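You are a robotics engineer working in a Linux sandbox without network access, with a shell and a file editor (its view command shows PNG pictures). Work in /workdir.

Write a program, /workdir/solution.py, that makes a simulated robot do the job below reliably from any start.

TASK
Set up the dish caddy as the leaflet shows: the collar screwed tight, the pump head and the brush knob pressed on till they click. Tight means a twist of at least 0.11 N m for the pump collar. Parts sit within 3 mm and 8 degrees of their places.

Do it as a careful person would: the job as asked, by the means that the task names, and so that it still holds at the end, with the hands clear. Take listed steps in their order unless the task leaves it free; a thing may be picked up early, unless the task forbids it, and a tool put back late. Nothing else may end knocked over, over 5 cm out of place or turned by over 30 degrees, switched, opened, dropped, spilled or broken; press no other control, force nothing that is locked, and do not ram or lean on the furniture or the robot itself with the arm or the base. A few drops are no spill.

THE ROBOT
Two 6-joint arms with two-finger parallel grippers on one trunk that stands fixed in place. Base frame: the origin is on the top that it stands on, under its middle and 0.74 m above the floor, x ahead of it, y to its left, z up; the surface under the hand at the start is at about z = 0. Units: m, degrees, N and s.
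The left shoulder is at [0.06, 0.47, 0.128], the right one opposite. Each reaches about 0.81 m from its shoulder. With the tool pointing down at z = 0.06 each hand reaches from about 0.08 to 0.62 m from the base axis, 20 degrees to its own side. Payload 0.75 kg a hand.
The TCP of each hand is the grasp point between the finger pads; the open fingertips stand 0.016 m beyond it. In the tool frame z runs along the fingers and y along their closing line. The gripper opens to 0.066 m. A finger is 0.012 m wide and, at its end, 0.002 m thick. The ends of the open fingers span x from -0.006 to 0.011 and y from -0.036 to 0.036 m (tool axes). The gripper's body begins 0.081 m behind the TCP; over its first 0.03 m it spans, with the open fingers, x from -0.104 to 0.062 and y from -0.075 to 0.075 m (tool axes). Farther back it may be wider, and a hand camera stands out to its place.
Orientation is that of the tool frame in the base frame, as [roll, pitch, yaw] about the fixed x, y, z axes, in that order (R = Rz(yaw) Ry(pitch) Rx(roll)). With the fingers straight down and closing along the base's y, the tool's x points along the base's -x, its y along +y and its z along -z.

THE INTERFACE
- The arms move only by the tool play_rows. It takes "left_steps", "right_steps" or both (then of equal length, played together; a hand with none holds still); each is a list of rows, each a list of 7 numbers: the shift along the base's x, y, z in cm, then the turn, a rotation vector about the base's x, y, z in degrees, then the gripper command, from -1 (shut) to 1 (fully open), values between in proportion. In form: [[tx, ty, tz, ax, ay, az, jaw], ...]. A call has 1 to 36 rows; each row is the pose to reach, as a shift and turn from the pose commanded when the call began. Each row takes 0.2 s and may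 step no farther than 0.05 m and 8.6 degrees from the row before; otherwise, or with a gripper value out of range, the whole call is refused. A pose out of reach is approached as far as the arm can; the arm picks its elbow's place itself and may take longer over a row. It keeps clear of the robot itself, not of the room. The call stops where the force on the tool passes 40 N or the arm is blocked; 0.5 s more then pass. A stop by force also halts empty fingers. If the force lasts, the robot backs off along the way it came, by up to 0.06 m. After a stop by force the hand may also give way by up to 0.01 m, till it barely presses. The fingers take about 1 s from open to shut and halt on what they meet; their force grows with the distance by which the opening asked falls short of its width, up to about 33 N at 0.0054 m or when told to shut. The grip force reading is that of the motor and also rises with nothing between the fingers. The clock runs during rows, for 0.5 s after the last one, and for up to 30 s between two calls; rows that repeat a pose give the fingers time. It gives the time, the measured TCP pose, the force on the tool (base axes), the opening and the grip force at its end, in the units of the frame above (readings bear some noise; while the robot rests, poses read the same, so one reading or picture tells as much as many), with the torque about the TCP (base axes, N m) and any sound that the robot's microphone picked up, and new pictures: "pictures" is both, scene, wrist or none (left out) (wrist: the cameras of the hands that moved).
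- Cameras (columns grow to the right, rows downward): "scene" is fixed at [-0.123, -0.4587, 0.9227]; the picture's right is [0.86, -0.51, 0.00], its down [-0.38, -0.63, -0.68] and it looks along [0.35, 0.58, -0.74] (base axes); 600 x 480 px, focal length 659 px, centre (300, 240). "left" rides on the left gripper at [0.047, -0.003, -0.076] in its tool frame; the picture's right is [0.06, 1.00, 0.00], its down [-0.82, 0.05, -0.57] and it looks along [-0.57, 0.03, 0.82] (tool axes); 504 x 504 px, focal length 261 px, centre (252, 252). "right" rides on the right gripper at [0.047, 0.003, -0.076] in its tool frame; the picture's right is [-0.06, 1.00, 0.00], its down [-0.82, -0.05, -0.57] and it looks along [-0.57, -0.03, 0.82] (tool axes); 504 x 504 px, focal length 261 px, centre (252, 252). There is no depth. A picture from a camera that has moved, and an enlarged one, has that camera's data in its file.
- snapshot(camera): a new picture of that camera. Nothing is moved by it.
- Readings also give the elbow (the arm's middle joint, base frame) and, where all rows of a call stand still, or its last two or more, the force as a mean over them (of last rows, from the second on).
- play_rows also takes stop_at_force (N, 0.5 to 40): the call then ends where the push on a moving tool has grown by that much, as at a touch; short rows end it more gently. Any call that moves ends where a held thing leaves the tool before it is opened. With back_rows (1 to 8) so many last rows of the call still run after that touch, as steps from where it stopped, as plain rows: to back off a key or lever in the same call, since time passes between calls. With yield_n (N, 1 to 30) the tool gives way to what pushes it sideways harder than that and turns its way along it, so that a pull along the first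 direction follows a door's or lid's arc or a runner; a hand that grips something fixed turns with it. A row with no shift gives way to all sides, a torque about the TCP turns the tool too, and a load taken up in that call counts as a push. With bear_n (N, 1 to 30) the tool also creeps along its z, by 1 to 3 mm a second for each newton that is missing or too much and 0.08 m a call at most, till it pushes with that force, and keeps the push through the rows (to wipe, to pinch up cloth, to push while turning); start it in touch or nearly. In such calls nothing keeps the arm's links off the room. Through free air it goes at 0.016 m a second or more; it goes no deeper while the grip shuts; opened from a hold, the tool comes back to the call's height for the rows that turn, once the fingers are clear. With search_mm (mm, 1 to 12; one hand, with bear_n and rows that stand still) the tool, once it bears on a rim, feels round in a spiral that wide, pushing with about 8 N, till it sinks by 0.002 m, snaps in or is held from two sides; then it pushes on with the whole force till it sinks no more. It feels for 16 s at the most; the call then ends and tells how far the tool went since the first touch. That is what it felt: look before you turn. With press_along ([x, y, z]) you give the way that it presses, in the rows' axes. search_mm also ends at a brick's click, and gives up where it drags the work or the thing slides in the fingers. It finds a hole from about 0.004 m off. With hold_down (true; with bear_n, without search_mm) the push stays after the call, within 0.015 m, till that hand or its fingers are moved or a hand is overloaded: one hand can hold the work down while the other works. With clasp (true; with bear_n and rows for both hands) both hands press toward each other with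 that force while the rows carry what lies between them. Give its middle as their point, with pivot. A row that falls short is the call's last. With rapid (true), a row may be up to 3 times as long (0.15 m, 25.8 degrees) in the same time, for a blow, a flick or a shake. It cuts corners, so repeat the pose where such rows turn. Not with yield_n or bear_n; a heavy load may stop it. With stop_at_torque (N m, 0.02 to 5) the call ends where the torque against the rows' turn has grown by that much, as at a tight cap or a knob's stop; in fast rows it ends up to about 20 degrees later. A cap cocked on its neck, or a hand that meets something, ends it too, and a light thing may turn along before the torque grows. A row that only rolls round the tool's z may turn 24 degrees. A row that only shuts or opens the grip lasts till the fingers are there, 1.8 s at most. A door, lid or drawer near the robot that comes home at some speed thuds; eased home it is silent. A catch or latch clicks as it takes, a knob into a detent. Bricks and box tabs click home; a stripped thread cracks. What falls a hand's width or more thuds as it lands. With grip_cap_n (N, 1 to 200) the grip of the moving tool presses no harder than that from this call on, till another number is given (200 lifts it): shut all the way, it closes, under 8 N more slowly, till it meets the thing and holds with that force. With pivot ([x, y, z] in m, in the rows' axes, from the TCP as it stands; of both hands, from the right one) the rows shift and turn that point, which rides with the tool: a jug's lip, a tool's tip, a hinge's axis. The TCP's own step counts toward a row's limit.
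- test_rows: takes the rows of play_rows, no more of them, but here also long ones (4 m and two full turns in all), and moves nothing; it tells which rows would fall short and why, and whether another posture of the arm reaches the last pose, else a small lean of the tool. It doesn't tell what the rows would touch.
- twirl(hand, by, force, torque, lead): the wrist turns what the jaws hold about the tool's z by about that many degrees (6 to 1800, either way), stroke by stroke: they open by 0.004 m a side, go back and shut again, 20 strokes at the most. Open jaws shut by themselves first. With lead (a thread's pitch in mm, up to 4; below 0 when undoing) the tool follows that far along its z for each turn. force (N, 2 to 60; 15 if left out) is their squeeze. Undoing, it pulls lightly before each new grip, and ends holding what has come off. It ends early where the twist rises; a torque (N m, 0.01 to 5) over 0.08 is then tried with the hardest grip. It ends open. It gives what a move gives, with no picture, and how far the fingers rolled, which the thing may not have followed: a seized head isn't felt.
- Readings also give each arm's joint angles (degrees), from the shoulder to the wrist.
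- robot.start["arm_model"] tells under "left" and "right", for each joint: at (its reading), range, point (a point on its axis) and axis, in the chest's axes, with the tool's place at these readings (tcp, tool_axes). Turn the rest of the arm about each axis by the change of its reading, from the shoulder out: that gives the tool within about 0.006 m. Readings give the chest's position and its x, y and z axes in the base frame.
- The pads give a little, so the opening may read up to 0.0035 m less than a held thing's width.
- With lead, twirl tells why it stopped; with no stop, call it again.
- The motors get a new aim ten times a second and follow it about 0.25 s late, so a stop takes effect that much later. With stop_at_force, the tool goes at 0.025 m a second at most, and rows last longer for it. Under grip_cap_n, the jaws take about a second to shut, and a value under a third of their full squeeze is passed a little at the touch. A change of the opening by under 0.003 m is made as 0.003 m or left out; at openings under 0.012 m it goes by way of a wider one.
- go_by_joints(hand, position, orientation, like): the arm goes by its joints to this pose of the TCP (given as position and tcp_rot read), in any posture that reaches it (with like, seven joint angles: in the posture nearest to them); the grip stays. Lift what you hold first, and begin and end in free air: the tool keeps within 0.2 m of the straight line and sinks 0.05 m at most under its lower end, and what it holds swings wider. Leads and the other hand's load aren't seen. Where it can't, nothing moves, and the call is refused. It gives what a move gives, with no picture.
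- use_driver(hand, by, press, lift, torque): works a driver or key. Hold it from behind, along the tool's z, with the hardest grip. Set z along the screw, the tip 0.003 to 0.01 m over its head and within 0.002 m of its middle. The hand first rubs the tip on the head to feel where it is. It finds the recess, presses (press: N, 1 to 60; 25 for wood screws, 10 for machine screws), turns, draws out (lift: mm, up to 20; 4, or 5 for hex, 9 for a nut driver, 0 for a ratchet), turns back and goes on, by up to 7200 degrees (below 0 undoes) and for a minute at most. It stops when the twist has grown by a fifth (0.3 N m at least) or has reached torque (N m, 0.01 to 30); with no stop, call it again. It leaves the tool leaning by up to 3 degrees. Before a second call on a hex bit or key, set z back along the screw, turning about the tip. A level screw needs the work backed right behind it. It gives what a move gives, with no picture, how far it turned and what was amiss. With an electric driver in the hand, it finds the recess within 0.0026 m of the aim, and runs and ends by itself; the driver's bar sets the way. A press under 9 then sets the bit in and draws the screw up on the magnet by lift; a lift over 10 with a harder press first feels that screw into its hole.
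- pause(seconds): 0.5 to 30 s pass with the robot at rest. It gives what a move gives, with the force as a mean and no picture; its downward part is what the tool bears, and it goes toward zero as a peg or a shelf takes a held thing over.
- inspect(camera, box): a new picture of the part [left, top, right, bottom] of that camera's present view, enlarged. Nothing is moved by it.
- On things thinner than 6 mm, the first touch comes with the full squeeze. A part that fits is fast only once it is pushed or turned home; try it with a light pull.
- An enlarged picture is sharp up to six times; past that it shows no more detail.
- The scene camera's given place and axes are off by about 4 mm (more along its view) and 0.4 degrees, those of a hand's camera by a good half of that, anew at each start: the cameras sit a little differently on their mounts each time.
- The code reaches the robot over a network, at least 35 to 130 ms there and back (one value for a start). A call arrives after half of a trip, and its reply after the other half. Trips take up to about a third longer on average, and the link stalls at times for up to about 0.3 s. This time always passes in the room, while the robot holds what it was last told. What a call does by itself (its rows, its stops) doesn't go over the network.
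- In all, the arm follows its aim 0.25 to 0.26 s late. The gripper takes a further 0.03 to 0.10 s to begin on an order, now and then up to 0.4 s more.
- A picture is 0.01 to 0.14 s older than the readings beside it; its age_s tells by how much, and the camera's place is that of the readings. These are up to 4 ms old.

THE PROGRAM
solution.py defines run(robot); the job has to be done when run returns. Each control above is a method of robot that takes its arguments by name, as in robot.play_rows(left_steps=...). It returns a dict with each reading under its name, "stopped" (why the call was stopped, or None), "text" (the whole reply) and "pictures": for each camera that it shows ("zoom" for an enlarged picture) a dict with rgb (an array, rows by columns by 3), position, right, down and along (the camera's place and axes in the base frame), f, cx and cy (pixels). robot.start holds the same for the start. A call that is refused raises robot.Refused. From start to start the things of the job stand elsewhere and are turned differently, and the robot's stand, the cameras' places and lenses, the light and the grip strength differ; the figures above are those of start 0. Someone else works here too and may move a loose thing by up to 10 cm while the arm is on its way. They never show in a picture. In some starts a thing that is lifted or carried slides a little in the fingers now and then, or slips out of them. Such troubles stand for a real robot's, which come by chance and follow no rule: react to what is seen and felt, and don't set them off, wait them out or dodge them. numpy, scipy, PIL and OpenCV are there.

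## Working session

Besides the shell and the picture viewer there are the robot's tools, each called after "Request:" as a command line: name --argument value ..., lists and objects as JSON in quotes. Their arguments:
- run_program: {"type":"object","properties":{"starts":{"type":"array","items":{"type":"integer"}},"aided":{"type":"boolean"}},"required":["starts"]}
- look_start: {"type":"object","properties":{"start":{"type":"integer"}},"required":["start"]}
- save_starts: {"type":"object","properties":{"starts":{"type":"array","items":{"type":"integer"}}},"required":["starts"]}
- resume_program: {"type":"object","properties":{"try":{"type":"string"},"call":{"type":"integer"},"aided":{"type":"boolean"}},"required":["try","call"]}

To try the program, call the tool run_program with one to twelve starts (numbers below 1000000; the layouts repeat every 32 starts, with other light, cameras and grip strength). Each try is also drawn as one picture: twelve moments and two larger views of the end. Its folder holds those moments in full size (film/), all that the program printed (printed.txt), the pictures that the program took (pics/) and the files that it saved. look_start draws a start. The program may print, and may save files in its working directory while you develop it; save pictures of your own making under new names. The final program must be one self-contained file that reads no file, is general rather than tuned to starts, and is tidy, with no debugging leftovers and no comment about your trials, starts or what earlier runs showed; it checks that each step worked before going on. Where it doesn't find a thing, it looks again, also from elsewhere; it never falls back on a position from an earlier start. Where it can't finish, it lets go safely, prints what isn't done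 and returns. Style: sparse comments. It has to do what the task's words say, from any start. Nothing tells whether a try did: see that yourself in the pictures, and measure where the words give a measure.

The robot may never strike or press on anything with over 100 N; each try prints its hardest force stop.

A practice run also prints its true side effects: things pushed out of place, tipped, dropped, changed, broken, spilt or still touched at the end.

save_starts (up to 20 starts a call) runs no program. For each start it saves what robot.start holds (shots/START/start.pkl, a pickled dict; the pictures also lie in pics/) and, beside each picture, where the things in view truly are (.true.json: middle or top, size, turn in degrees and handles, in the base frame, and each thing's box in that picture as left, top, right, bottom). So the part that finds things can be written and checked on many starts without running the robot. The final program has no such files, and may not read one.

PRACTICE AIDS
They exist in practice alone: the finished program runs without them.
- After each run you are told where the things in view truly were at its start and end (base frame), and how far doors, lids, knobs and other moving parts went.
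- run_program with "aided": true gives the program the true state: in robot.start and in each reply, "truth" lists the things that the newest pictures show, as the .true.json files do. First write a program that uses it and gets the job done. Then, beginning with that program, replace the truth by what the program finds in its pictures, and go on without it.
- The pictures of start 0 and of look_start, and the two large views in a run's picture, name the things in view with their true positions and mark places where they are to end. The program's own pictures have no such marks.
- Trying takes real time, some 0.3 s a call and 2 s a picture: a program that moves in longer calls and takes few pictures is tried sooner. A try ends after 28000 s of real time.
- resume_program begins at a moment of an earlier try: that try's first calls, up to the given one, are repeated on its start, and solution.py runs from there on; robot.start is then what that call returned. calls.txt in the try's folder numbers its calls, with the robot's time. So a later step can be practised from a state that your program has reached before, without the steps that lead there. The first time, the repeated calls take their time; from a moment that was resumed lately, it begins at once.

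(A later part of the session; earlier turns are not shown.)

```bash
cd /workdir; sed -n 300,570p src/h_job.py; cat dev/hooks.py
```

```text
                return
            arm.retreat(up(arm.hand.world(), top + 0.006 - self.height_over(arm, seat)))
        raise Trouble("it doesn't go in")

    def press(self, arm, target, deepest):
        """Push straight down past a pose until the part under the hand clicks."""
        nudge = np.zeros(3)
        for depth in np.arange(0.004, deepest, 0.002):
            if arm.clicked or arm.push > 32:
                break
            arm.follow(arm.line(shifted(target, nudge - (0, 0, depth)), 0.006))
            nudge[:2] -= 0.6 * arm.miss(target)[:2]
            dev_note("press", depth / MM, arm.miss(target) / MM, np.array(arm.reply[arm.side + "_force"]))  #dev

    def press_on_top(self, arm, thing):
        """Press a part home with the shut fingertips."""
        grasps = np.array([grasp_pose(thing.shape.height, yaw * DEG, 0) for yaw in range(0, 360, 30)])
        poses = thing.world() @ grasps
        cost = posture_costs(arm, [(poses, 0.0), (up(poses, 0.03), 0.0)], self.obstacles(thing))
        arm.opening = 0.03
        self.go(arm, up(poses[cost.argmin()], 0.03), 0.03)
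        if not self.sight(arm, thing)[1]:
            raise Trouble("the caddy has been moved")
        target = thing.world() @ grasps[cost.argmin()]
        arm.grip(0.002, grip_cap_n=200)
        arm.move(up(target, 0.005), within=0.8 * MM)
        arm.clicked = False
        self.press(arm, target, 0.018)
        arm.retreat(up(target, 0.04))
        arm.grip(0.03)

    def release(self, arm, step, seat):
        thing = arm.held
        arm.relax()
        thing.attach(seat.parent)
        thing.T = on_seat(seat.T, thing.T) if seat.parent else levelled(thing.T)
        arm.held = None
        self.withdraw(arm, step)

    def withdraw(self, arm, step):
        """Open as wide as there is room for, and draw back with the part midway between the fingers."""
        thing, here = self.things[step.name], arm.hand.world()
        openings = np.linspace(step.ajar, min(step.width + 0.032, OPEN), 7)
        gaps = np.array([clearance(np.array([here, back(here, step.hover / 2)]), opening,
                                   self.obstacles(thing)).min() for opening in openings])
        arm.grip(openings[gaps >= min(gaps[0] - 0.5 * MM, 0.003)].max(), grip_cap_n=200)
        aside = apply(inv(arm.hand.world()) @ thing.world(), np.array([0, 0, step.tip]))[1]
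        dev_note("opened", arm.width / MM, "aside", aside / MM)  #dev
        centred = arm.hand.world() @ pose((0, aside, 0))
        if abs(aside) > 0.25 * (arm.opening - step.width):
            arm.retreat(centred)
        arm.retreat(back(centred, step.hover))

    def centre(self, arm, step):
        """Bring a loose part, or the one under the held part, to the middle of its seat."""
        base = self.things[step.base]
        if self.is_loose(base):
            base.T = base.home = on_seat(STEP_OF[base.name].seat, base.T)
        if step.loose or self.is_loose(base):
            self.line_up(arm, Seat(base.T @ step.seat, base.parent), 0.5 * MM, (0, 0))

    @staticmethod
    def is_loose(thing):
        return thing.name in STEP_OF and STEP_OF[thing.name].loose

    def settle(self, view, thing):
        """Fit a part within the play that its seat gives it; returns its mark."""
        if not self.is_loose(thing):
            return self.refit(view, thing, [thing.home], spread(0.5, 0.3, 0.7, 1.5))
        middle = on_seat(STEP_OF[thing.name].seat, thing.home)
        starts = [middle @ pose((x * MM, y * MM, 0)) for x in (0, -2, 2) for y in (0, -2, 2)]
        mark = self.refit(view, thing, starts, spread(1.2, 0.3, 0.5, 2))
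        thing.home = up(levelled(thing.T), middle[2, 3])
        return mark

    def sits(self, arm, thing, home):
        """Whether a new picture shows the thing down on its seat rather than above it."""
        thing.T = thing.home = home
        view = self.look(arm)[0]
        if self.is_loose(thing.parent):
            self.settle(view, thing.parent)
        raised = self.refit(view, thing, [up(home, z * MM) for z in (5, 10, 16, 28)], spread(0.4, 1.5, 0.8, 1.5))
        higher = thing.T
        seated = self.settle(view, thing)
        dev_note("sits?", thing.name, round(100 * seated), round(100 * raised), round((higher - home)[2, 3] / MM), untwist(inv(home) @ thing.T) / spread(1, 1, 1, 1))  #dev
        if (higher - home)[2, 3] < 0.0045:
            seated = max(seated, raised)
        if seated > max(CONVINCING - 0.05, raised - 0.15):
            thing.T = thing.home = on_seat(thing.home, thing.T)
            return True
        thing.T, thing.home = higher if raised > CONVINCING else home, None
        return False

    def confirm(self, arm, thing, home):
        if self.sits(arm, thing, home):
            return
        height = max(0.17, (thing.parent.world() @ home)[2, 3] + 0.1)
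        for roll in (-90, 90):
            self.go(arm, self.overhead(arm, thing.parent.world()[:3, 3], height, roll))
            if self.sits(arm, thing, home):
                return
        raise Trouble("it doesn't sit right")

    def wrench(self, arm, roll, sink=0.0):
        """The tool pose that grips the collar with the wrist rolled to that angle."""
        place = (self.things["pump"].world() @ STEP_OF["collar"].seat)[:3, 3]
        T = pose(place - (0, 0, sink)) @ grasp_pose(-0.004, 0, 0, PAD * (0, 1, 1))
        return T @ pose(yaw=roll - arm.joints(T @ inv(arm.hand.T))[5])

    def roll(self, arm, end, sink=0.0):
        rolls = np.linspace(arm.q[5], end, int(abs(end - arm.q[5]) / (6 * DEG)) + 2)[1:]
        arm.follow([arm.joints(self.wrench(arm, roll, sink) @ inv(arm.hand.T)) for roll in rolls])

    def sweep(self, arm, opening):
        """The longest run of wrist angles that is free round the collar."""
        rolls = np.arange(-156, 157, 12) * DEG
        poses = np.array([self.wrench(arm, roll) for roll in rolls])
        clear = clearance(poses, opening, self.obstacles(self.things["collar"], self.things["pump"])) > 0.003
        runs, _ = ndimage.label(clear & arm.allows(arm.joints(poses)))
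        rolls = rolls[runs == np.bincount(runs, runs > 0).argmax()]
        if len(rolls) < 4 or not runs.any():
            raise Trouble("there is no room to turn it")
        return rolls[0], rolls[-1]

    def stroke(self, arm, first, last):
        """Turn the gripped collar on, in small steps near the thread's end; returns whether it is tight."""
        roll, firm = first, 0
        while roll < last or firm:
            by = 3 * DEG if firm else 6 * DEG if self.turned > THREAD - 75 * DEG else 24 * DEG
            roll, self.turned = roll + by, self.turned + by
            self.roll(arm, roll, MM + PITCH * (roll - first) / (2 * np.pi))
            dev_note("turn", round(self.turned / DEG), round(100 * arm.twist), arm.push, arm.miss(self.wrench(arm, roll)) / MM)  #dev
            firm = firm + 1 if arm.twist > FIRM else 0
            if arm.twist > TIGHT or firm > 3:
                return True
        return False

    def screw(self, arm, step):
        collar, opening = self.things["collar"], step.width + 0.012
        first, last = self.sweep(arm, opening)
        arm.opening = opening
        self.go(arm, back(self.wrench(arm, first), 0.05), 0.03)
        while self.turned < 2 * THREAD:
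            if not self.sight(arm, collar)[1]:
                raise Trouble("the caddy has been moved")
            arm.move(self.wrench(arm, first), within=0.6 * MM)
            self.close(arm, step)
            tight = self.stroke(arm, first, last - 12 * DEG)
            arm.grip(opening, grip_cap_n=200)
            collar.T = collar.home = up(step.seat, -PITCH * min(self.turned, THREAD) / (2 * np.pi))
            if tight:
                arm.retreat(back(arm.hand.world(), 0.05))
                return self.confirm(arm, collar, up(step.seat, -PITCH * THREAD / (2 * np.pi)))
            self.roll(arm, first)
        raise Trouble("it doesn't come tight")

    def do(self, step):
        arm = self.left
        if step.name not in self.things:
            self.find("holder" if step.name == "pump" else step.name)
        thing = self.things[step.name]
        if thing.home is None or thing.parent is not self.things[step.base]:
            self.bring_nearer(step)
            seat = self.seat(step)
            self.put(arm, step, seat, self.pick(arm, step, seat))
            if step.clicks:
                self.press(arm, self.over(arm, seat, 0.0), 0.011)
            if arm.clicked or not step.clicks:
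                self.centre(arm, step)
            self.release(arm, step, seat)
            self.confirm(arm, thing, thing.T)
        if step.name == "collar":
            self.screw(arm, step)
        if step.clicks and not arm.clicked:
            self.press_on_top(arm, thing)
            self.confirm(arm, thing, thing.home)
            if not arm.clicked:
                raise Trouble("it doesn't click")

    def set_aside(self, arm, step, choice):
        thing = arm.held
        arm.retreat(up(arm.hand.world(), 0.01))
        seats = [Seat(pose(spot, yaw=yaw_of(thing.world()))) for spot in self.spots(arm, thing)]
        if thing.name == "pump":
            seats = [Seat(IN_HOLDER, self.things["holder"], [0.038])]
        if not seats:
            raise Trouble("there is no place to set it down")
        seat = seats[choice % len(seats)]
        self.put(arm, step, seat, yaw_of(inv(seat.world()) @ thing.world()))
        self.release(arm, step, seat)

    def let_go(self, arm, step):
        """Get the hand empty and clear after a trouble."""
        for choice in range(5):
            try:
                if arm.held:
                    arm.grip(0)
                if arm.has_lost_hold():
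                    self.lose(arm)
                if arm.held and choice < 3:
                    return self.set_aside(arm, step, choice)
                if arm.held:
                    arm.touch_down()
                    self.lose(arm)
                if arm.opening == 0:
                    arm.grip(arm.width + 0.007, grip_cap_n=200)
                return arm.retreat(back(arm.hand.world(), 0.03))
            except Trouble as trouble:
                print(f"letting go: {trouble}")

    @staticmethod
    def lose(arm):
        thing, arm.held = arm.held, None
        thing.attach(None)
        thing.T = levelled(thing.T)

    def attempt(self, step):
        try:
            self.park(self.right)
            self.do(step)
            self.done.append(step.name)
        except Trouble as trouble:
            print(f"{step.name}: {trouble}")
            for arm in self.arms:
                if not arm.parked:
                    self.mishaps.append(arm.hand.world())
                    self.let_go(arm, step)

    def left_to_do(self):
        return [step for step in STEPS if step.name not in self.done]

    def work(self):
        tries = dict.fromkeys(STEPS, 0)
        while self.left_to_do():
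            step = self.left_to_do()[0]
            tries[step] += 1
            if tries[step] > 6:
                raise Trouble(f"the {step.name} could not be fitted")
            self.attempt(step)
            for each in STEPS:
                if each.loose and each.name in self.done:
                    thing = self.things[each.name]
                    off = np.linalg.norm((thing.T - each.seat)[:2, 3])
                    dev_note("off centre", each.name, off / MM)  #dev
                    if off > (1.7 if tries[each] < 3 else 2.5) * MM:
                        print(f"{each.name}: it is off centre")
                        self.done.remove(each.name)
                        thing.home = None


def run(robot):
    robot = dev_wrap(robot)  #dev
    job = Job(robot)
    DEV_JOB.append(job)  #dev
    try:
        job.survey(SURVEY)
        dev_survey(job)  #dev
        job.work()
    except Trouble as trouble:
        print("Stopped:", trouble)
    for arm in job.arms:
        with contextlib.suppress(Trouble):
            job.park(arm)
    missing = [step.name for step in job.left_to_do()]
    print("Not done: " + ", ".join(missing) if missing else "The caddy is set up.")
    dev_save(job)  #dev
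import pickle, time, traceback
np.set_printoptions(precision=1, suppress=True, linewidth=200)
import builtins
def print(*a):
    if isinstance(a[0], str) and (': ' in a[0] or a[0].startswith(('Stopped', 'The caddy'))): builtins.print(DEV['n'], *[str(x)[:110] for x in a])
    with open('dev.txt', 'a') as f: builtins.print(*a, file=f)
DEV = dict(calls=[], looks=[], n=0, states={})
DEV_JOB = []
TRUE_NAME = {'stoneware caddy':'caddy','amber soap bottle':'bottle','soap pump':'pump','drip cup':'cup','pot brush':'brush','sponge basket':'basket','dry orange sponge':'sponge','pump collar':'collar','pump head':'head','brush knob':'knob','wooden pump holder':'holder'}
def dev_strip(r):
    r = dict(r)
    r['pictures'] = {k: {a: b for a, b in p.items() if a != 'rgb'} for k, p in r.get('pictures', {}).items()}
    return r
class DevRobot:
    def __init__(s, robot):
        s.r, s.start, s.Refused = robot, robot.start, robot.Refused
        DEV['calls'].append(('start', {}, dev_strip(robot.start)))
    def __getattr__(s, name):
        def call(**kw):
            if DEV_JOB: DEV['states'][DEV['n']] = dev_state(DEV_JOB[0])
            DEV['n'] += 1
            r = getattr(s.r, name)(**kw)
            DEV['calls'].append((name, kw, dev_strip(r)))
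            if r.get('stopped'): print(DEV['n'], 'STOPPED', r['stopped'][:200])
            for k in r:
                if 'sound' in k or 'heard' in k: print(DEV['n'], 'SOUND', k, r[k])
            return r
        return call
def dev_wrap(robot): return DevRobot(robot)
def dev_note(*a): print(DEV['n'], *[round(x, 1) if isinstance(x, float) else x for x in a if x is not None])
def dev_sound(arm): return None
def dev_truth(reply):
    out = {}
    for t in reply.get('truth', []):
        if t['name'] in TRUE_NAME: out[TRUE_NAME[t['name']]] = t
    return out
def dev_look(job, arm, view, marks):
    tr = dev_truth(arm.reply)
    DEV['looks'].append(dict(n=DEV['n'], side=arm.side, cam=view.camera.world(), mount=arm.mount, hand=arm.hand.world(), res=arm.hand.T, width=arm.width, held=arm.held and arm.held.name, things={n: t.world() for n, t in job.things.items()}, marks={t.name: m for t, m in marks.items()}, truth=tr, q=arm.q, error=arm.error))
    o = ''
    if arm.held and arm.held.name in tr and 'caddy' in tr and job.things['caddy'] in marks and arm.held.name != 'head':
        h, c = arm.held, job.things['caddy']
        est = apply(h.world(), np.array([0, 0, tr[h.name]['size'][2] / 2])) - c.world()[:3, 3]
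        o = f"held err {(est - tr[h.name]['centre'] + (*tr['caddy']['centre'][:2], 0)) / MM} tilt {tilt_of(h.world()) / DEG:.1f}/{tr[h.name]['tilt']}"
    print(DEV['n'], 'look', ' '.join(f'{t.name}:{m:.2f}' for t, m in marks.items()), untwist(arm.hand.T) / spread(1, 1, 1, 1), o)
def dev_survey(job):
    tr = dev_truth(job.robot.start)
    print('error', job.left.error / np.r_[[DEG] * 6, spread(1, 1, 1, 1), spread(1, 1, 1, 1)], 'cpu', round(time.process_time()))
    print('leaflets', [f.T[:2, 3] / MM for f in job.fixtures[3:]])
    print(' '.join(f"{n}{(t.world()[:2, 3] - tr[n]['centre'][:2]) / MM}" for n, t in job.things.items() if n in tr))
def dev_save(job):
    DEV['states'][DEV['n']] = dev_state(job)
    print('cpu', round(time.process_time()), 'calls', DEV['n'], 'time', job.left.reply['time_s'])
    pickle.dump(DEV, open('log.pkl', 'wb'))
def dev_finish(job, arm, step):
    pass

def dev_state(job):
    def pn(t): return None if t.parent is None else getattr(t.parent, 'name', 'hand')
    arms = [dict(error=a.error, sag=a.sag, aim=a.aim, opening=a.opening, mount=a.mount, res=a.hand.T, held=a.held and a.held.name, hold=a.hold) for a in job.arms]
    return dict(arms=arms, things={n: (t.T, pn(t)) for n, t in job.things.items()}, homes={n: t.home for n, t in job.things.items()}, extra=dict(done=list(job.done), turned=job.turned, mishaps=list(job.mishaps)), fix=[f.T for f in job.fixtures])
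def dev_restore(robot):
    import base64
    start, st, n = pickle.loads(base64.b64decode(RESUME))
    robot = dev_wrap(robot); now = robot.start; robot.start = {**start, **now}; DEV['n'] = n
    job = Job(robot); DEV_JOB.append(job)
    job.things = {n: Thing(n, T) for n, (T, p) in st['things'].items()}
    for n, (T, p) in st['things'].items(): job.things[n].parent = job.things.get(p)
    for k, v in st['extra'].items(): setattr(job, k, v)
    job.fixtures += [leaflet_fixture(T[0, 3] - .0965, T[1, 3]) for T in st['fix'][3:]]
    for n, h in st.get('homes', {}).items(): job.things[n].home = h
    for a, d in zip(job.arms, st['arms']):
        a.error, a.sag, a.aim, a.opening, a.mount, a.hand.T = (d[k] for k in ('error', 'sag', 'aim', 'opening', 'mount', 'res'))
        a.held = job.things.get(d['held']); a.hold = d.get('hold'); a.read(robot.start)
        if a.held: a.held.grip(a.held.T, PAD)
    return job
def brief(r, names):
    tr = dev_truth(r)
    return ' '.join(f"{n}:{np.array(tr[n]['centre']) * 1e3},{tr[n]['yaw']:.0f},t{tr[n]['tilt']}" for n in names if n in tr)
```

```bash
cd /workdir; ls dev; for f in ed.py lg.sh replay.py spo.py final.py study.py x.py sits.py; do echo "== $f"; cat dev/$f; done
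```

```text
bloom.py
cov.py
crop.py
dims.py
dims2.py
draw.py
ed.py
final.py
head0.py
held.py
hooks.py
jump.py
kin0.py
kreg.py
lay.py
lay20.py
ld.py
lg.sh
m1.py
mont.py
rd.py
replay.py
sits.py
spo.py
study.py
sv.py
sv2.py
sv3.py
t1.py
t10.py
t11.py
t12.py
t2.py
t3.py
t4.py
t5.py
t6.py
t7.py
t8.py
t9.py
vis0.py
x.py
x_col.py
x_fin.py
x_sys.py
== ed.py
def sub(f,a,b):
    f='/workdir/'+f;s=open(f).read(); assert s.count(a)==1,(f,a,s.count(a)); open(f,'w').write(s.replace(a,b))
== lg.sh
#!/bin/bash
# lg.sh RUN FROM TO
awk -v a=$2 -v b=$3 '{n=($1+0>0)?$1:n} n>=a && n<=b' /workdir/runs/$1/dev.txt | sed -E 's/  +/ /g; s/\[ /[/g; s/ \]/]/g; s/-0\.([] ])/0\1/g; s/([0-9])\.([] ])/\1\2/g; s/:0\./:/g' | awk '/ turn /{printf "%s:%s ", $3,$4; next} {print}' | cut -c1-${4:-150}
== replay.py
"""replay in-hand fits with a fixed prior at the grip"""
import sys,re;sys.path.insert(0,'/workdir/dev')
from draw import *
from h_job import *
SET={'none':None,'A':(1.2,.7,.5,1.5,4,1.5),'B':(.4,.4,.15,.5,1.5,1.5),'C':(.2,.3,.07,.3,.7,1.5),'D':(.1,.2,.05,.15,.3,1)}
res={}
for d in sorted(glob.glob('/workdir/runs/01[89]*')):
    run=d.split('/')[-1];L=pickle.load(open(d+'/log.pkl','rb'));txt=open(d+'/dev.txt').read().split('\n')
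    hands=[int(l.split()[0]) for l in txt if ' in hand ' in l];off=[int(l.split()[0]) for l in txt if ' offer ' in l]
    for n0 in hands:
        st=L['states'][n0-1];name=[a['held'] for a in st['arms'] if a['held']][0];T0=st['things'][name][0]
        n1=min([n for n in off if n>n0],default=None)
        lks=[k for k in L['looks'] if n1 and n0<=k['n']<=n1]
        if not lks or len(lks)>3 or any(k['held']!=name for k in lks): continue
        lk=lks[-1];tr=lk['truth']
        if name not in tr or 'caddy' not in tr or 'caddy' not in lk['marks'] or (name=='bottle' and run[-3:] in('106','110')): continue
        v,things=view_of(run,L,lk);hand=v.camera.parent;t=things[name];t.parent=hand;t.squeeze(lk['width'])
        sc=Scene.__new__(Scene);sc.things=things;t.T=T0;t.pivot=inv(T0)@pose(PAD);s0=sc.sightings(v,[t])
        def err():
            c=np.array([0,-.0123 if name=='head' else 0,tr[name]['size'][2]/2])
            e=apply(t.world(),c)-lk['things']['caddy'][:3,3]-tr[name]['centre']+(*tr['caddy']['centre'][:2],0)
            return np.r_[(lk['hand'][:3,:3].T@e)[:2]/MM,e[2]/MM,tilt_of(t.world())/DEG-tr[name]['tilt']]
        t.T=inv(hand.T)@lk['things'][name];res.setdefault(name,{}).setdefault('old',[]).append(err())
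        for k,s in SET.items():
            t.T=T0
            if s and s0:
                pr={t:(T0,np.array(s)*spread(1,1,1,1))};refine(s0,pr,(8,6,4,3));refine(sc.sightings(v,[t]),pr,(2,2))
            res[name].setdefault(k,[]).append(err())
np.set_printoptions(precision=1,suppress=True,linewidth=200)
for n,r in res.items():
    print(n,len(r['old']),' '.join(f"{k}{np.sqrt((np.array(v)**2).mean(0))}" for k,v in r.items()))
    print('    mean',' '.join(f"{k}{np.array(v).mean(0)[[0,2]]}" for k,v in r.items()))
== spo.py
import sys,re;sys.path.insert(0,'/workdir/dev')
from draw import *
from h_job import *
data={'sits':[],'held':[],'table':[]}
for d in sorted(glob.glob('/workdir/runs/01[89]*')+glob.glob('/workdir/runs/023*')):
    run=d.split('/')[-1];L=pickle.load(open(d+'/log.pkl','rb'));txt=open(d+'/dev.txt').read().split('\n')
    s=[int(l.split()[0]) for l in txt if 'sits? sponge' in l];o=[int(l.split()[0]) for l in txt if 'offer 47' in l]
    for lk in L['looks']:
        k='sits' if lk['n'] in s else 'held' if lk['n'] in o and lk['held']=='sponge' else None
        if k and all(n in lk['truth'] for n in('sponge','basket','caddy')) and lk['truth']['sponge']['tilt']<3: data[k].append((lk,*view_of(run,L,lk)))
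print(lk['truth']['sponge']['size'] if 'sponge' in lk['truth'] else '',[len(v) for v in data.values()])
def shape(w,hl,top,r=3.2,inset=0):
    return Shape(Loft(ring(1.5,r,w/2,hl,.5),ring(top,r,w/2,hl)))
for hl,top in((32.7,70.1),(32.2,71.1),(32.7,71.1),(33,72),(32.2,70.1),(33,69)):
    o=f'{hl} {top} '
    for k in('sits','held'):
        E=[]
        for lk,v,th in data[k]:
            t=th['sponge'];t.shape=shape(27.6 if k=='sits' else lk['width']/MM-.4,hl,top);sc=Scene.__new__(Scene);sc.things=th;tr=lk['truth']
            ref=(th['basket'].T[:2,3]+th['caddy'].T[:2,3]-np.array(tr['basket']['centre'][:2])-tr['caddy']['centre'][:2])/2
            T=pose((*(ref+tr['sponge']['centre'][:2]),tr['sponge']['centre'][2]-.036+th['caddy'].T[2,3]),yaw=yaw_of(lk['things']['sponge']))
            m=sc.refit(v,t,[T],spread(1.2,.05,.05,2) if k=='sits' else spread(1,.3,.3,1))
            e=apply(t.T,np.array([0,0,.036]))-apply(T,np.array([0,0,.036]));E.append([unit(lk['hand'][:2,0])@e[:2]/MM,e[2]/MM,m*100])
        E=np.array(E);o+=f'{k} {E.mean(0)} sd {E.std(0)[:2]} '
    print(o)
# head
H=[]
for d in sorted(glob.glob('/workdir/runs/019*')+glob.glob('/workdir/runs/023*')):
    run=d.split('/')[-1];L=pickle.load(open(d+'/log.pkl','rb'))
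    lks=[lk for lk in L['looks'] if lk['marks'].get('head',0)>.5 and np.linalg.norm(lk['hand'][:3,3]-lk['things']['head'][:3,3])<.06]
    H+=[(lk,*view_of(run,L,lk)) for lk in lks[::2]]
print(len(H))
def score(p):
    sh=Shape(Loft(ring(0,p[0],edge=.5),ring(p[1],p[0]-.1)),Loft(ring(p[2],1,p[3],p[4],.3),ring(p[5],1,p[3],p[4]),at=(0,-21.6)),step=1.5);M=[]
    for lk,v,th in H:
        t=th['head'];t.shape=sh;sc=Scene.__new__(Scene);sc.things={'head':t};M.append(sc.refit(v,t,[lk['things']['head']],spread(.7,.1,.2,2)))
    return np.mean(M)
p=np.array([10.5,17.5,12,3.5,13.5,16.3]);b=score(p);print(b)
for st in(.5,.25):
    for i in (3,5,4,2,1,0):
        for sg in(1,-1):
            while True:
                q=p.copy();q[i]+=sg*st;s=score(q)
                if s<=b+.001: break
                p,b=q,s
    print(p,b)
== final.py
"""final.py RUN...: true end state from the aided log (mm, deg), relative to the caddy"""
import sys,pickle,glob,numpy as np
sys.path.insert(0,'/workdir/dev')
from dims2 import NAME
W=dict(bottle=(-64,0,58),collar=(-64,0,106),head=(-64,-12.3,138.3),cup=(4,0,33),brush=(4,0,46),knob=(4,0,73),basket=(68,0,29),sponge=(68,0,45))
for pat in sys.argv[1:]:
  for d in sorted(glob.glob(f'/workdir/runs/{pat}*')):
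    try: L=pickle.load(open(d+'/log.pkl','rb'))
    except Exception: continue
    tr={}
    for _,_,r in L['calls']:
        if r.get('pictures'):
            for t in r.get('truth',[]):
                if t['name'] in NAME: tr[NAME[t['name']]]=t
    c=tr['caddy'];a=np.radians(c['yaw']);R=np.array([[np.cos(a),np.sin(a),0],[-np.sin(a),np.cos(a),0],[0,0,1]]);o=''
    for n,w in W.items():
        e=R@(np.subtract(tr[n]['centre'],(*c['centre'][:2],0))*1e3)-w
        o+=f" {n[:4]}({e[0]:.1f},{e[1]:.1f},{e[2]:.1f})"+(f"t{tr[n]['tilt']}" if tr[n]['tilt']>1 else '')
        if n in('head','sponge'): o+=f"y{(tr[n]['yaw']-c['yaw']+90)%180-90:.0f}"
    print(d.split('/')[-1],o)
== study.py
import sys,pickle,time;sys.path.insert(0,'../src')
import h_job;from h_job import *
from lay import things,NAME
h_job.dev_note=lambda *a:None
for s in map(int,sys.argv[1:]) if len(sys.argv)>1 else range(32):
    st=pickle.load(open(f'../shots/{s}/start.pkl','rb'));job=Job(type('R',(),dict(start=st)));d=things(s)
    for n,t in d.items():
        if n in NAME:
            job.things[NAME[n]]=Thing(NAME[n],pose((*t['centre'][:2],0),yaw=t['yaw']*DEG))
    miss=[n for n in PARTS if n not in job.things]
    if 'holder' in job.things: job.things['pump']=Thing('pump',IN_HOLDER,job.things['holder'])
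    foot=max(.467,max(t.world()[0,3] for t in job.things.values())+.05)
    job.fixtures+=[leaflet_fixture(foot,.2),leaflet_fixture(foot,-.24)]
    o=f'{s} ';t0=time.time()
    for step in STEPS:
        if step.name not in job.things: job.things[step.name]=Thing(step.name,step.seat,job.things[step.base]);o+=f'({step.name}) ';continue
        seat=job.seat(step);p=job.plan(job.left,step,seat);o+=f'{step.name[:3]} {p.cost:.1f}/{p.info[3]:.0f}'
        if p.cost>EASY and step.name!='pump':
            c,arm,sp=min(job.relays(step),key=lambda r:r[0],default=(np.inf,None,None))
            if c<p.cost or not np.isfinite(c): o+=f'[{c:.1f}{arm and arm.side[0].upper()}]'
        o+=' ';t=job.things[step.name];t.parent=seat.parent;t.T=t.home=seat.T
    print(o,round(time.time()-t0),flush=True)
== x.py
def run(robot):
    robot = dev_wrap(robot); job = Job(robot); DEV_JOB.append(job)
    job.survey(SURVEY); arm = job.left
    rng = np.random.default_rng(int(abs(robot.start['left_position'][0]) * 1e4))
    for step in STEPS:
        thing = job.things[step.name]
        for k in range(3):
            try:
                p = thing.world()[:3, 3]
                if np.hypot(*(p - arm.shoulder)[:2]) > 0.55: break
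                job.pick(arm, step, Seat(levelled(thing.world())))
                spot = job.spots(arm, thing); spot = spot[rng.integers(len(spot))]
                h = rng.uniform(0.02, 0.12)
                T = pose(spot + (0, 0, h), yaw=yaw_of(thing.world())) @ inv(thing.T)
                d = rng.uniform(0, 6.3); d = np.array([np.cos(d), np.sin(d), 0]) * 0.03
                job.go(arm, shifted(T, -d), 0.03)
                arm.opening = arm.width + 0.003
                try: arm.move(shifted(T, d), pace=0.012)
                except Trouble: pass
                arm.held = None; thing.attach(None); arm.opening = OPEN
                job.go(arm, up(T, 0.08), 0.2); arm.play([arm.aim] * 5, pictures='both')
                t = dev_truth(arm.reply).get(step.name)
                if t is None: builtins.print(step.name, round(h / MM), 'gone', end=' | '); del job.things[step.name]; break
                builtins.print(step.name, 'h', round(h / MM), 'd', round(np.hypot(*(np.array(t['centre']) - spot)[:2]) / MM), 'z', round(t['centre'][2] / MM), 't', t['tilt'], 'c', DEV['n'], end=' | ')
                thing.T = pose((*t['centre'][:2], 0), yaw=t['yaw'] * DEG)
                if t['tilt'] > 5 or step.name == 'pump': break
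            except Trouble as e:
                builtins.print(step.name, e, end=' | '); job.let_go(arm, step); break
    dev_save(job)
== sits.py
import sys,re;sys.path.insert(0,'/workdir/dev')
from draw import *
from h_job import *
S={s.name:s for s in STEPS};res={}
for d in sorted(glob.glob('/workdir/runs/019*')):
    run=d.split('/')[-1];L=pickle.load(open(d+'/log.pkl','rb'))
    for l in open(d+'/dev.txt'):
        if 'sits?' not in l: continue
        n,_,name=l.split()[:3];lk=[k for k in L['looks'] if k['n']==int(n)][0]
        v,things=view_of(run,L,lk);sc=Scene.__new__(Scene);sc.things=things;t=things[name];W=t.T
        base=things[S[name].base];t.attach(base);home=S[name].seat@pose(yaw=yaw_of(t.T));home[2,3]=t.T[2,3] if name=='collar' else home[2,3]
        if name in('brush','sponge'): home[:2,3]=t.T[:2,3]
        play=spread(1.2,.3,.5,2) if name in('brush','sponge') else spread(.5,.3,.7,1.5);o=[]
        for dz in (0,-.006):
            h=up(home,dz);t.T=h
            m1=sc.refit(v,t,[up(h,z) for z in (.005,.01,.016,.028)],spread(.4,1.5,.8,1.5));lift=t.T[2,3]-h[2,3];t.T=h
            m0=sc.refit(v,t,[h],play);o+=[m0*100,m1*100,lift/MM]
        res.setdefault(name,[]).append(o)
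np.set_printoptions(precision=0,linewidth=220)
for k,v in res.items():
    v=np.array(v);print(k,'seated',np.sort(v[:,0])[:5],'true',' '.join(f'{b-a:.0f}@{c:.0f}' for a,b,c in v[:,:3] if c>3 and b-a>-5),'| raised',' '.join(f'{b-a:.0f}@{c:.0f}' for a,b,c in v[:14,3:]))
```

```bash
cd /workdir; cat dev/draw.py dev/rd.py dev/crop.py; grep -n "head" runs/023_start117/dev.txt | cut -c1-200 | head -40
```

```text
import sys,pickle,json,glob;sys.path.insert(0,'/workdir/src');sys.path.insert(0,'/workdir/dev')
from g_scene import *
from PIL import Image
from mont import mont
np.set_printoptions(precision=2,suppress=True,linewidth=200)
def looks(run):
    L=pickle.load(open(f'/workdir/runs/{run}/log.pkl','rb'))
    pics={}
    for f in glob.glob(f'/workdir/runs/{run}/pics/*.json'):
        if 'true' in f: continue
        j=json.load(open(f));pics[tuple(np.round(j['position'],4))+tuple(np.round(j['right'],3))]=f,j
    return L,pics
def picture(run,L,n,side='left'):
    off=L['n']-(len(L['calls'])-1)
    p=dict(L['calls'][n-off][2]['pictures'][side]);best=None
    for f in glob.glob(f'/workdir/runs/{run}/pics/*_{side}.json'):
        j=json.load(open(f));k=int(f.split('/')[-1][:3])
        d=np.abs(np.r_[np.subtract(j['position'],p['position']),np.subtract(j['right'],p['right'])]).sum()+1e-5*abs(k-n)
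        if best is None or d<best[0]: best=d,f
    p['rgb']=np.array(Image.open(best[1].replace('.json','.png')).convert('RGB'));return p
def view_of(run,L,lk):
    hand=Frame(lk['hand']);v=View(picture(run,L,lk['n'],lk['side']),Frame(lk['mount'],hand),lk['width'])
    return v,{n:Thing(n,T) for n,T in lk['things'].items()}
def overlay(v,things,s=2,mask=True):
    im=cv2.resize(v.rgb,None,fx=s,fy=s,interpolation=cv2.INTER_CUBIC)
    if mask:
        cs,_=cv2.findContours(cv2.resize(v.clear,None,fx=s,fy=s),cv2.RETR_LIST,cv2.CHAIN_APPROX_NONE);cv2.drawContours(im,cs,-1,(255,255,0),1)
    for t in things.values():
        e=visible_edges(v,t,things.values())
        for p in v.pixels(apply(t.world(),e[:,:3])): cv2.circle(im,tuple(np.round((p+.5)*s-.5).astype(int)),1,(255,0,0),-1)
    return im
if __name__=='__main__':
    run=sys.argv[1];L=pickle.load(open(f'/workdir/runs/{run}/log.pkl','rb'));ims=[]
    for n in map(int,sys.argv[2:]):
        lk=min(L['looks'],key=lambda l:abs(l['n']-n));im=overlay(*view_of(run,L,lk));cv2.putText(im,str(lk['n']),(5,30),0,1,(0,0,255),2);ims.append(im)
    mont(ims,'/workdir/tmp/m.png',min(len(ims),3 if len(ims)>4 else 2),(.5 if len(ims)>4 else .7) if len(ims)>1 else 1)
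import sys,pickle,numpy as np
np.set_printoptions(precision=1,suppress=True,linewidth=200)
from dims2 import NAME
L=pickle.load(open(f'/workdir/runs/{sys.argv[1]}/log.pkl','rb'));off=L['n']-(len(L['calls'])-1);names=sys.argv[4:]
for n in range(int(sys.argv[2]),int(sys.argv[3])+1):
    name,kw,r=L['calls'][n-off];s='left' if 'left_steps' in kw else 'right';rows=kw[s+'_steps']
    tr=' '.join(f"{NAME[t['name']]}{(np.array(t['centre'])*1e3).astype(int)}y{t['yaw']:.0f}t{t['tilt']}" for t in r.get('truth',[]) if NAME.get(t['name']) in names) if 'pictures' in kw else ''
    print(n,s[0],len(rows),np.array(rows[-1])*[10,10,10,1,1,1,33]+[0,0,0,0,0,0,33],kw.get('grip_cap_n',''),'->',np.array(r[s+'_position'])*1e3,np.array(r[s+'_force']),r[s+'_gripper_width'],r.get('heard',''),tr)
"""crop.py RUN name n...: overlay cropped round a thing"""
import sys;sys.path.insert(0,'/workdir/dev')
from draw import *
run,name=sys.argv[1:3];L=pickle.load(open(f'/workdir/runs/{run}/log.pkl','rb'));ims=[]
for n in map(int,sys.argv[3:]):
    lk=min(L['looks'],key=lambda l:abs(l['n']-n));v,th=view_of(run,L,lk);t=th[name]
    p=v.pixels(apply(t.world(),t.shape.skin));c=(p.min(0)+p.max(0))/2;h=int(np.ptp(p,axis=0).max()*.65)+5
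    im=cv2.getRectSubPix(overlay(v,th,4),(8*h,8*h),tuple(map(float,c*4)));im=cv2.resize(im,(480,480),interpolation=cv2.INTER_AREA)
    cv2.putText(im,str(lk['n']),(5,30),0,1,(0,0,255),2);ims.append(im)
mont(ims,'/workdir/tmp/m.png',min(len(ims),3),1)
2:23 found head 75 [337.9 346.5]
13:caddy[-1.6 -1.5] head[11.8 -0.7] basket[-1.5 -0.8] collar[-1.3 -0.9] cup[-2.  -1.5] knob[-1.4 -1.3] pump[-1.2 -0.4] bottle[-0.4 -1.7] brush[-2.2 -0.7] sponge[-2.2 -2.1]
15:25 look head:0.80 bottle:0.77 [ 0.   0.  -0.1  0.1  0.1  0. ] 
17:34 look head:0.70 bottle:0.68 [ 0.  -0.1  0.2  0.   0.   0. ] 
36:55 look head:0.73 basket:0.85 collar:0.91 holder:0.86 pump:0.66 [ 0.5  0.1  0.4  0.1 -0.1 -0. ] 
38:61 look head:0.72 basket:0.88 holder:0.79 pump:0.77 [ 0.1 -0.1  0.8  0.  -0.2  0. ] 
63:88 look caddy:0.76 head:0.59 collar:0.84 [ 0.  -0.   0.2  0.  -0.1  0. ] 
65:94 look caddy:0.78 head:0.48 collar:0.68 [-0.1  0.1  0.5  0.1  0.  -0. ] held err [ 2.1 -0.2 -0.1] tilt 0.1/0
135:187 plan head [ 0.7 70.  70.   0. ]
136:189 look head:0.00 [ 0.  0.  0. -0.  0.  0.] 
137:189 found head 49 [325.1 410. ]
138:189 look head:0.57 [ 0.  -0.   0.3  0.  -0.  -0. ] 
139:189 plan head [ 0.6 90.  90.   0. ]
140:191 look head:0.56 [-0.  -0.   0.5  0.  -0.  -0. ] 
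142:197 look head:0.63 [ 0.  0. -0. -0.  0. -0.] 
144:200 look caddy:0.81 head:0.47 collar:0.54 cup:0.60 pump:0.32 bottle:0.82 sponge:0.90 [ 0.  -0.2 -0.1 -0.1 -0.   0. ] 
146:205 look caddy:0.77 head:0.44 collar:0.57 cup:0.44 pump:0.28 bottle:0.75 sponge:0.95 [-0.3  0.1 -0.1 -0.2 -0.1 -0. ] 
152:210 look caddy:0.82 head:0.43 collar:0.56 cup:0.48 bottle:0.73 sponge:0.94 [-0.2  0.1 -0.2 -0.2 -0.  -0. ] 
161:218 look caddy:0.84 head:0.51 collar:0.68 cup:0.69 bottle:0.80 sponge:0.87 [ 0.3 -0.2 -0.2 -0.2 -0.   0.1] 
162:218 sits? head 49 48 1 [-0.1 -0.5 -0.  -0.   0.3 -0.3]
198:274 look caddy:0.84 head:0.42 collar:0.70 cup:0.78 pump:0.80 bottle:0.47 brush:0.86 sponge:0.90 [ 0.1 -0.1  0.1  0.1 -0.  -0. ] held err [ 0.2 -0.8  0.3] tilt 1.3/1
200:279 look caddy:0.75 head:0.31 collar:0.76 cup:0.74 bottle:0.48 brush:0.86 sponge:0.97 [ 0.1 -0.  -0.2  0.  -0.1  0. ] held err [-0.3  0.1 -0.3] tilt 0.4/0
207:285 look caddy:0.63 head:0.37 collar:0.60 cup:0.66 pump:0.78 bottle:0.75 brush:0.87 sponge:0.96 [ 0.  -0.   0.1  0.  -0.  -0. ] held err [-0.3 -0.5 -0.2] tilt 0.1/0
210:289 look caddy:0.70 head:0.43 collar:0.63 cup:0.70 pump:0.87 bottle:0.76 brush:0.84 sponge:0.91 [-0.1 -0.  -0.2  0.   0.1 -0. ] held err [ 0.2 -0.5 -0.1] tilt 0.1/0
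213:293 look caddy:0.84 head:0.44 collar:0.78 cup:0.69 pump:0.81 bottle:0.65 brush:0.83 sponge:0.96 [-0. -0.  0.  0. -0. -0.] 
221:304 look caddy:0.87 head:0.35 collar:0.75 cup:0.77 knob:0.76 pump:0.73 bottle:0.70 brush:0.83 [ 0.1 -0.1  0.1  0.   0.  -0. ] held err [-0.2 -0.2  0.6] tilt 0.8/1
223:306 look caddy:0.82 head:0.38 collar:0.73 cup:0.76 knob:0.75 pump:0.75 bottle:0.75 brush:0.81 [ 0. -0. -0.  0. -0. -0.] held err [0.  0.  0.6] tilt 0.3/0
229:311 look caddy:0.78 head:0.31 collar:0.72 cup:0.81 knob:0.74 pump:0.74 bottle:0.77 brush:0.85 [-0.   0.  -0.3  0.1  0.  -0. ] held err [-0.  -0.2  0.4] tilt 0.3/0
236:317 look caddy:0.72 head:0.36 collar:0.69 cup:0.77 knob:0.72 pump:0.77 bottle:0.82 brush:0.86 [-0.   0.  -0.2  0.1  0.  -0. ] held err [-0.5  0.4  0.8] tilt 1.0/1
239:321 look caddy:0.89 head:0.51 collar:0.78 cup:0.75 knob:0.86 pump:0.82 bottle:0.69 brush:0.78 sponge:0.91 [ 0.1 -0.1  0.3  0.1 -0.1 -0. ] 
```

```bash
cd /workdir/dev; python3 crop.py 023_start117 head 191 197 200 205 210 218; sh lg.sh 023_start117 187 220 170
```

```text
187 look caddy:85 collar:73 pump:71 bottle:72 sponge:88 [-0.1 -0.1 -0.1 0 0.2 0] 
187 sits? collar 77 64 2 [0.2 -0.2 0.1 -0.1 0 0]
187 plan head [0.7 70 70 0]
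189 look head:00 [0 0 0 0 0 0] 
189 found head 49 [325.1 410]
189 look head:57 [0 0 0.3 0 0 0] 
189 plan head [0.6 90 90 0]
191 look head:56 [0 0 0.5 0 0 0] 
196 gripped 21.1 23.8
197 look head:63 [0 0 0 0 0 0] 
197 in hand [0.1 0.2 -0.3 -0.8 0 0.7]
200 look caddy:81 head:47 collar:54 cup:60 pump:32 bottle:82 sponge:90 [0 -0.2 -0.1 -0.1 0 0] 
200 slide 45 55 [0 0 0 0 0 0]
205 look caddy:77 head:44 collar:57 cup:44 pump:28 bottle:75 sponge:95 [-0.3 0.1 -0.1 -0.2 -0.1 0] 
205 offer 14.0 [0.2 0 -2]
206 down 9.0 [-0.1 0.6 0.1] [14.8 -16.1 4.4]
207 down 6.0 [0.5 1 1.3] [-1.7 -0.8 4.8]
208 down 0.0 [0.9 0.6 3.7] [10.3 -8.6 16.7]
209 down -3.0 [0.9 0.5 6.3] [9.7 -7.9 17.7]
210 look caddy:82 head:43 collar:56 cup:48 bottle:73 sponge:94 [-0.2 0.1 -0.2 -0.2 0 0] 
210 slide 44 54 [0 0 0 0 0 0]
210 rests at 3.3 3.5
211 press 4.0 [0.5 1 3.6] [-12.3 12.3 -0.7]
212 press 6.0 [0.6 0.9 1.7] [3.4 -2.9 11.7]
213 press 8.0 [0.6 0.5 1.6] [-3.6 6.4 8.8]
214 SOUND heard snap
214 press 10.0 [0.3 0.3 0] [1.7 0.4 15.1]
216 opened 52.8 aside -0.6
218 look caddy:84 head:51 collar:68 cup:69 bottle:80 sponge:87 [0.3 -0.2 -0.2 -0.2 0 0.1] 
218 sits? head 49 48 1 [-0.1 -0.5 0 0 0.3 -0.3]
218 plan cup [2.3 0 30 -6]
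```

View /workdir/tmp/m.png

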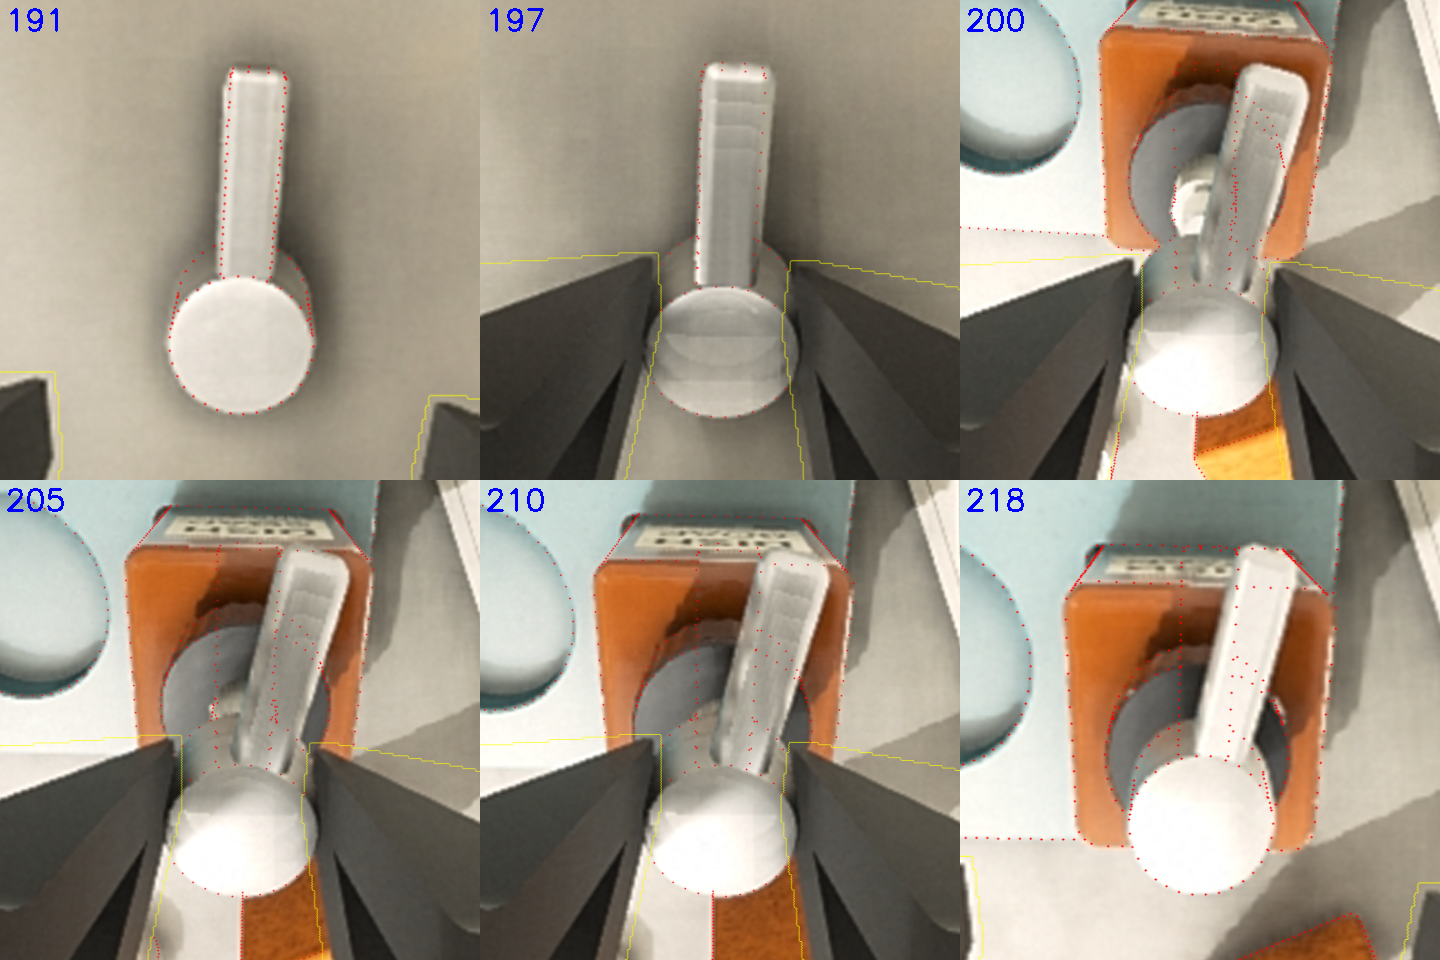

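```bash
cd /workdir/dev; sh lg.sh 023_start124 296 345 170; python3 rd.py 023_start124 330 341 brush knob cup | cut -c1-220
```

```text
300 gripped 32.8 26.4
301 look knob:77 [0 0 0 0 0 0] 
301 in hand [-0.1 1 -1.1 0.6 0 0.5]
305 look caddy:83 knob:77 head:57 basket:92 cup:78 brush:87 bottle:67 collar:79 [-0.1 0 0.1 0 0 0] held err [-0.6 0.4 0.9] tilt 0.9/1
305 slide 76 86 [0 0 0 0 0 0]
309 look caddy:78 knob:69 head:51 cup:79 brush:84 bottle:52 collar:72 [0 0 0 0.1 0 0] held err [-0.4 0.5 0] tilt 0.3/1
309 offer 13.0 [-0.3 -0.3 0.4]
310 down 8.0 [0.7 -1.2 1.9] [2 -1.8 5.2]
311 down 5.0 [0.8 -0.7 3.3] [1.2 -1.7 6]
312 down 2.0 [0.6 -0.8 3] [2.2 -0.9 4.9]
313 down -1.0 [0.4 -0.7 2.5] [1.2 -1.8 5.9]
314 look caddy:73 knob:71 head:36 cup:78 brush:73 bottle:52 collar:65 [0 0 0.1 0.1 0 0] held err [0 1.3 0.8] tilt 0.6/1
314 slide 71 81 [0 0 0 0 0 0]
314 rests at 1.5 1.2
315 press 4.0 [1.1 -1.6 0.8] [-7.9 9.6 2.1]
316 press 6.0 [1.2 -2.2 0.3] [-1.8 0.5 13.4]
317 press 8.0 [1.2 -2.2 0.2] [1.9 -6.2 17.6]
318 press 10.0 [0.9 -1.8 0] [1.1 -3.6 16.9]
320 opened 65.5 aside 1.1
322 look caddy:80 knob:59 head:60 basket:87 cup:75 pump:76 brush:42 bottle:69 collar:78 [0.2 0.1 0.2 0.1 -0.2 0] 
322 sits? knob 75 81 2 [0.3 -0.3 0.4 0.9 -0.5 -0.1]
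324 look caddy:88 knob:82 head:60 basket:82 cup:80 pump:72 brush:78 bottle:69 collar:74 [0 -0.1 0.2 0.1 -0.2 0] 
328 press 4.0 [0.7 -1.2 2.2] [0.7 -3.5 19.1]
329 press 6.0 [0.3 -1.2 2] [1.4 -3.9 19.3]
330 SOUND heard snap
330 press 8.0 [0.1 -1.1 1.2] [1.5 -3.3 24.2]
333 look caddy:89 knob:83 head:73 basket:86 cup:82 pump:70 brush:77 bottle:72 collar:79 [0.1 0 0.1 0 0 0] 
333 sits? knob 85 81 2 [0.2 0.1 0.1 0.1 -0.2 0]
333 off centre brush 2.6
brush: it is off centre
333 plan brush [2.3 15 300 -18]
336 look caddy:88 knob:64 basket:1.00 cup:86 holder:82 brush:64 bottle:67 collar:54 [0 -0.1 0.2 -0.1 -0.1 0] 
342 gripped 38.0 17.5
brush: the grip missed it
344 plan brush [2.1 135 90 12]
330 l 5 [ 0.   0.9 -2.   0.  -0.1 -0.   2. ]  -> [287.8 169.8 103.3] [ 1.5 -3.3 24.2] 0.0013 snap 
331 l 6 [ 1.5 -3.3 65.6 -1.9 -1.6  0.2  2. ]  -> [287.8 170.8 142.5] [-0.9  1.7 -8.1] 0.0013  
332 l 2 [ 0.  0.  0.  0.  0.  0. 30.]  -> [288.6 171.1 143. ] [-0.4  1.6 -7.1] 0.0302  
333 l 1 [ 0.  0.  0.  0.  0.  0. 30.]  -> [288.7 171.  143.4] [-0.6  0.9 -7.8] 0.0302  cup[281 169  33]y-73t0 brush[283 168  46]y-162t0 knob[283 168  73]y-175t0
334 l 36 [ -20.3   -9.7  -36.    24.     2.9 -118.6   66. ]  -> [269.5 159.3 124.9] [ 1.  -2.2  6. ] 0.066  
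335 l 4 [ -0.3   0.4 -10.   -0.    0.   -0.   66. ]  -> [269.2 159.2 114. ] [ 1.  -2.6  5.8] 0.066  
336 l 1 [ 0.  0.  0.  0.  0.  0. 66.]  -> [269.2 159.3 113.7] [ 0.5 -3.   5.5] 0.066  cup[281 169  33]y-73t0 brush[283 168  46]y-162t0 knob[283 168  73]y-175t0
337 l 4 [  6.9   5.8 -10.5   0.7   1.1  -0.   66. ]  -> [274.9 164.2 103.9] [ 0.7 -2.4  4.7] 0.066  
338 l 6 [  7.6   5.6 -28.8  -0.1  -0.2   0.1  66. ]  -> [281.5 170.2  74.9] [ 0.2 -4.1  5.4] 0.066  
339 l 3 [ 0.1 -2.2 11.  -1.6 -0.9 -0.2 66. ]  -> [282.1 169.9  74. ] [  6.5 -12.5  -1.4] 0.066  
340 l 2 [ 0.1 -0.9 -3.2  0.5  0.5  0.  66. ]  -> [281.6 170.9  74.4] [-2.4  5.6 -3.2] 0.066  
341 l 2 [0. 0. 0. 0. 0. 0. 0.] 20 -> [282.2 170.4  75.5] [-0.9  0.8 -1.4] 0.0382  
```

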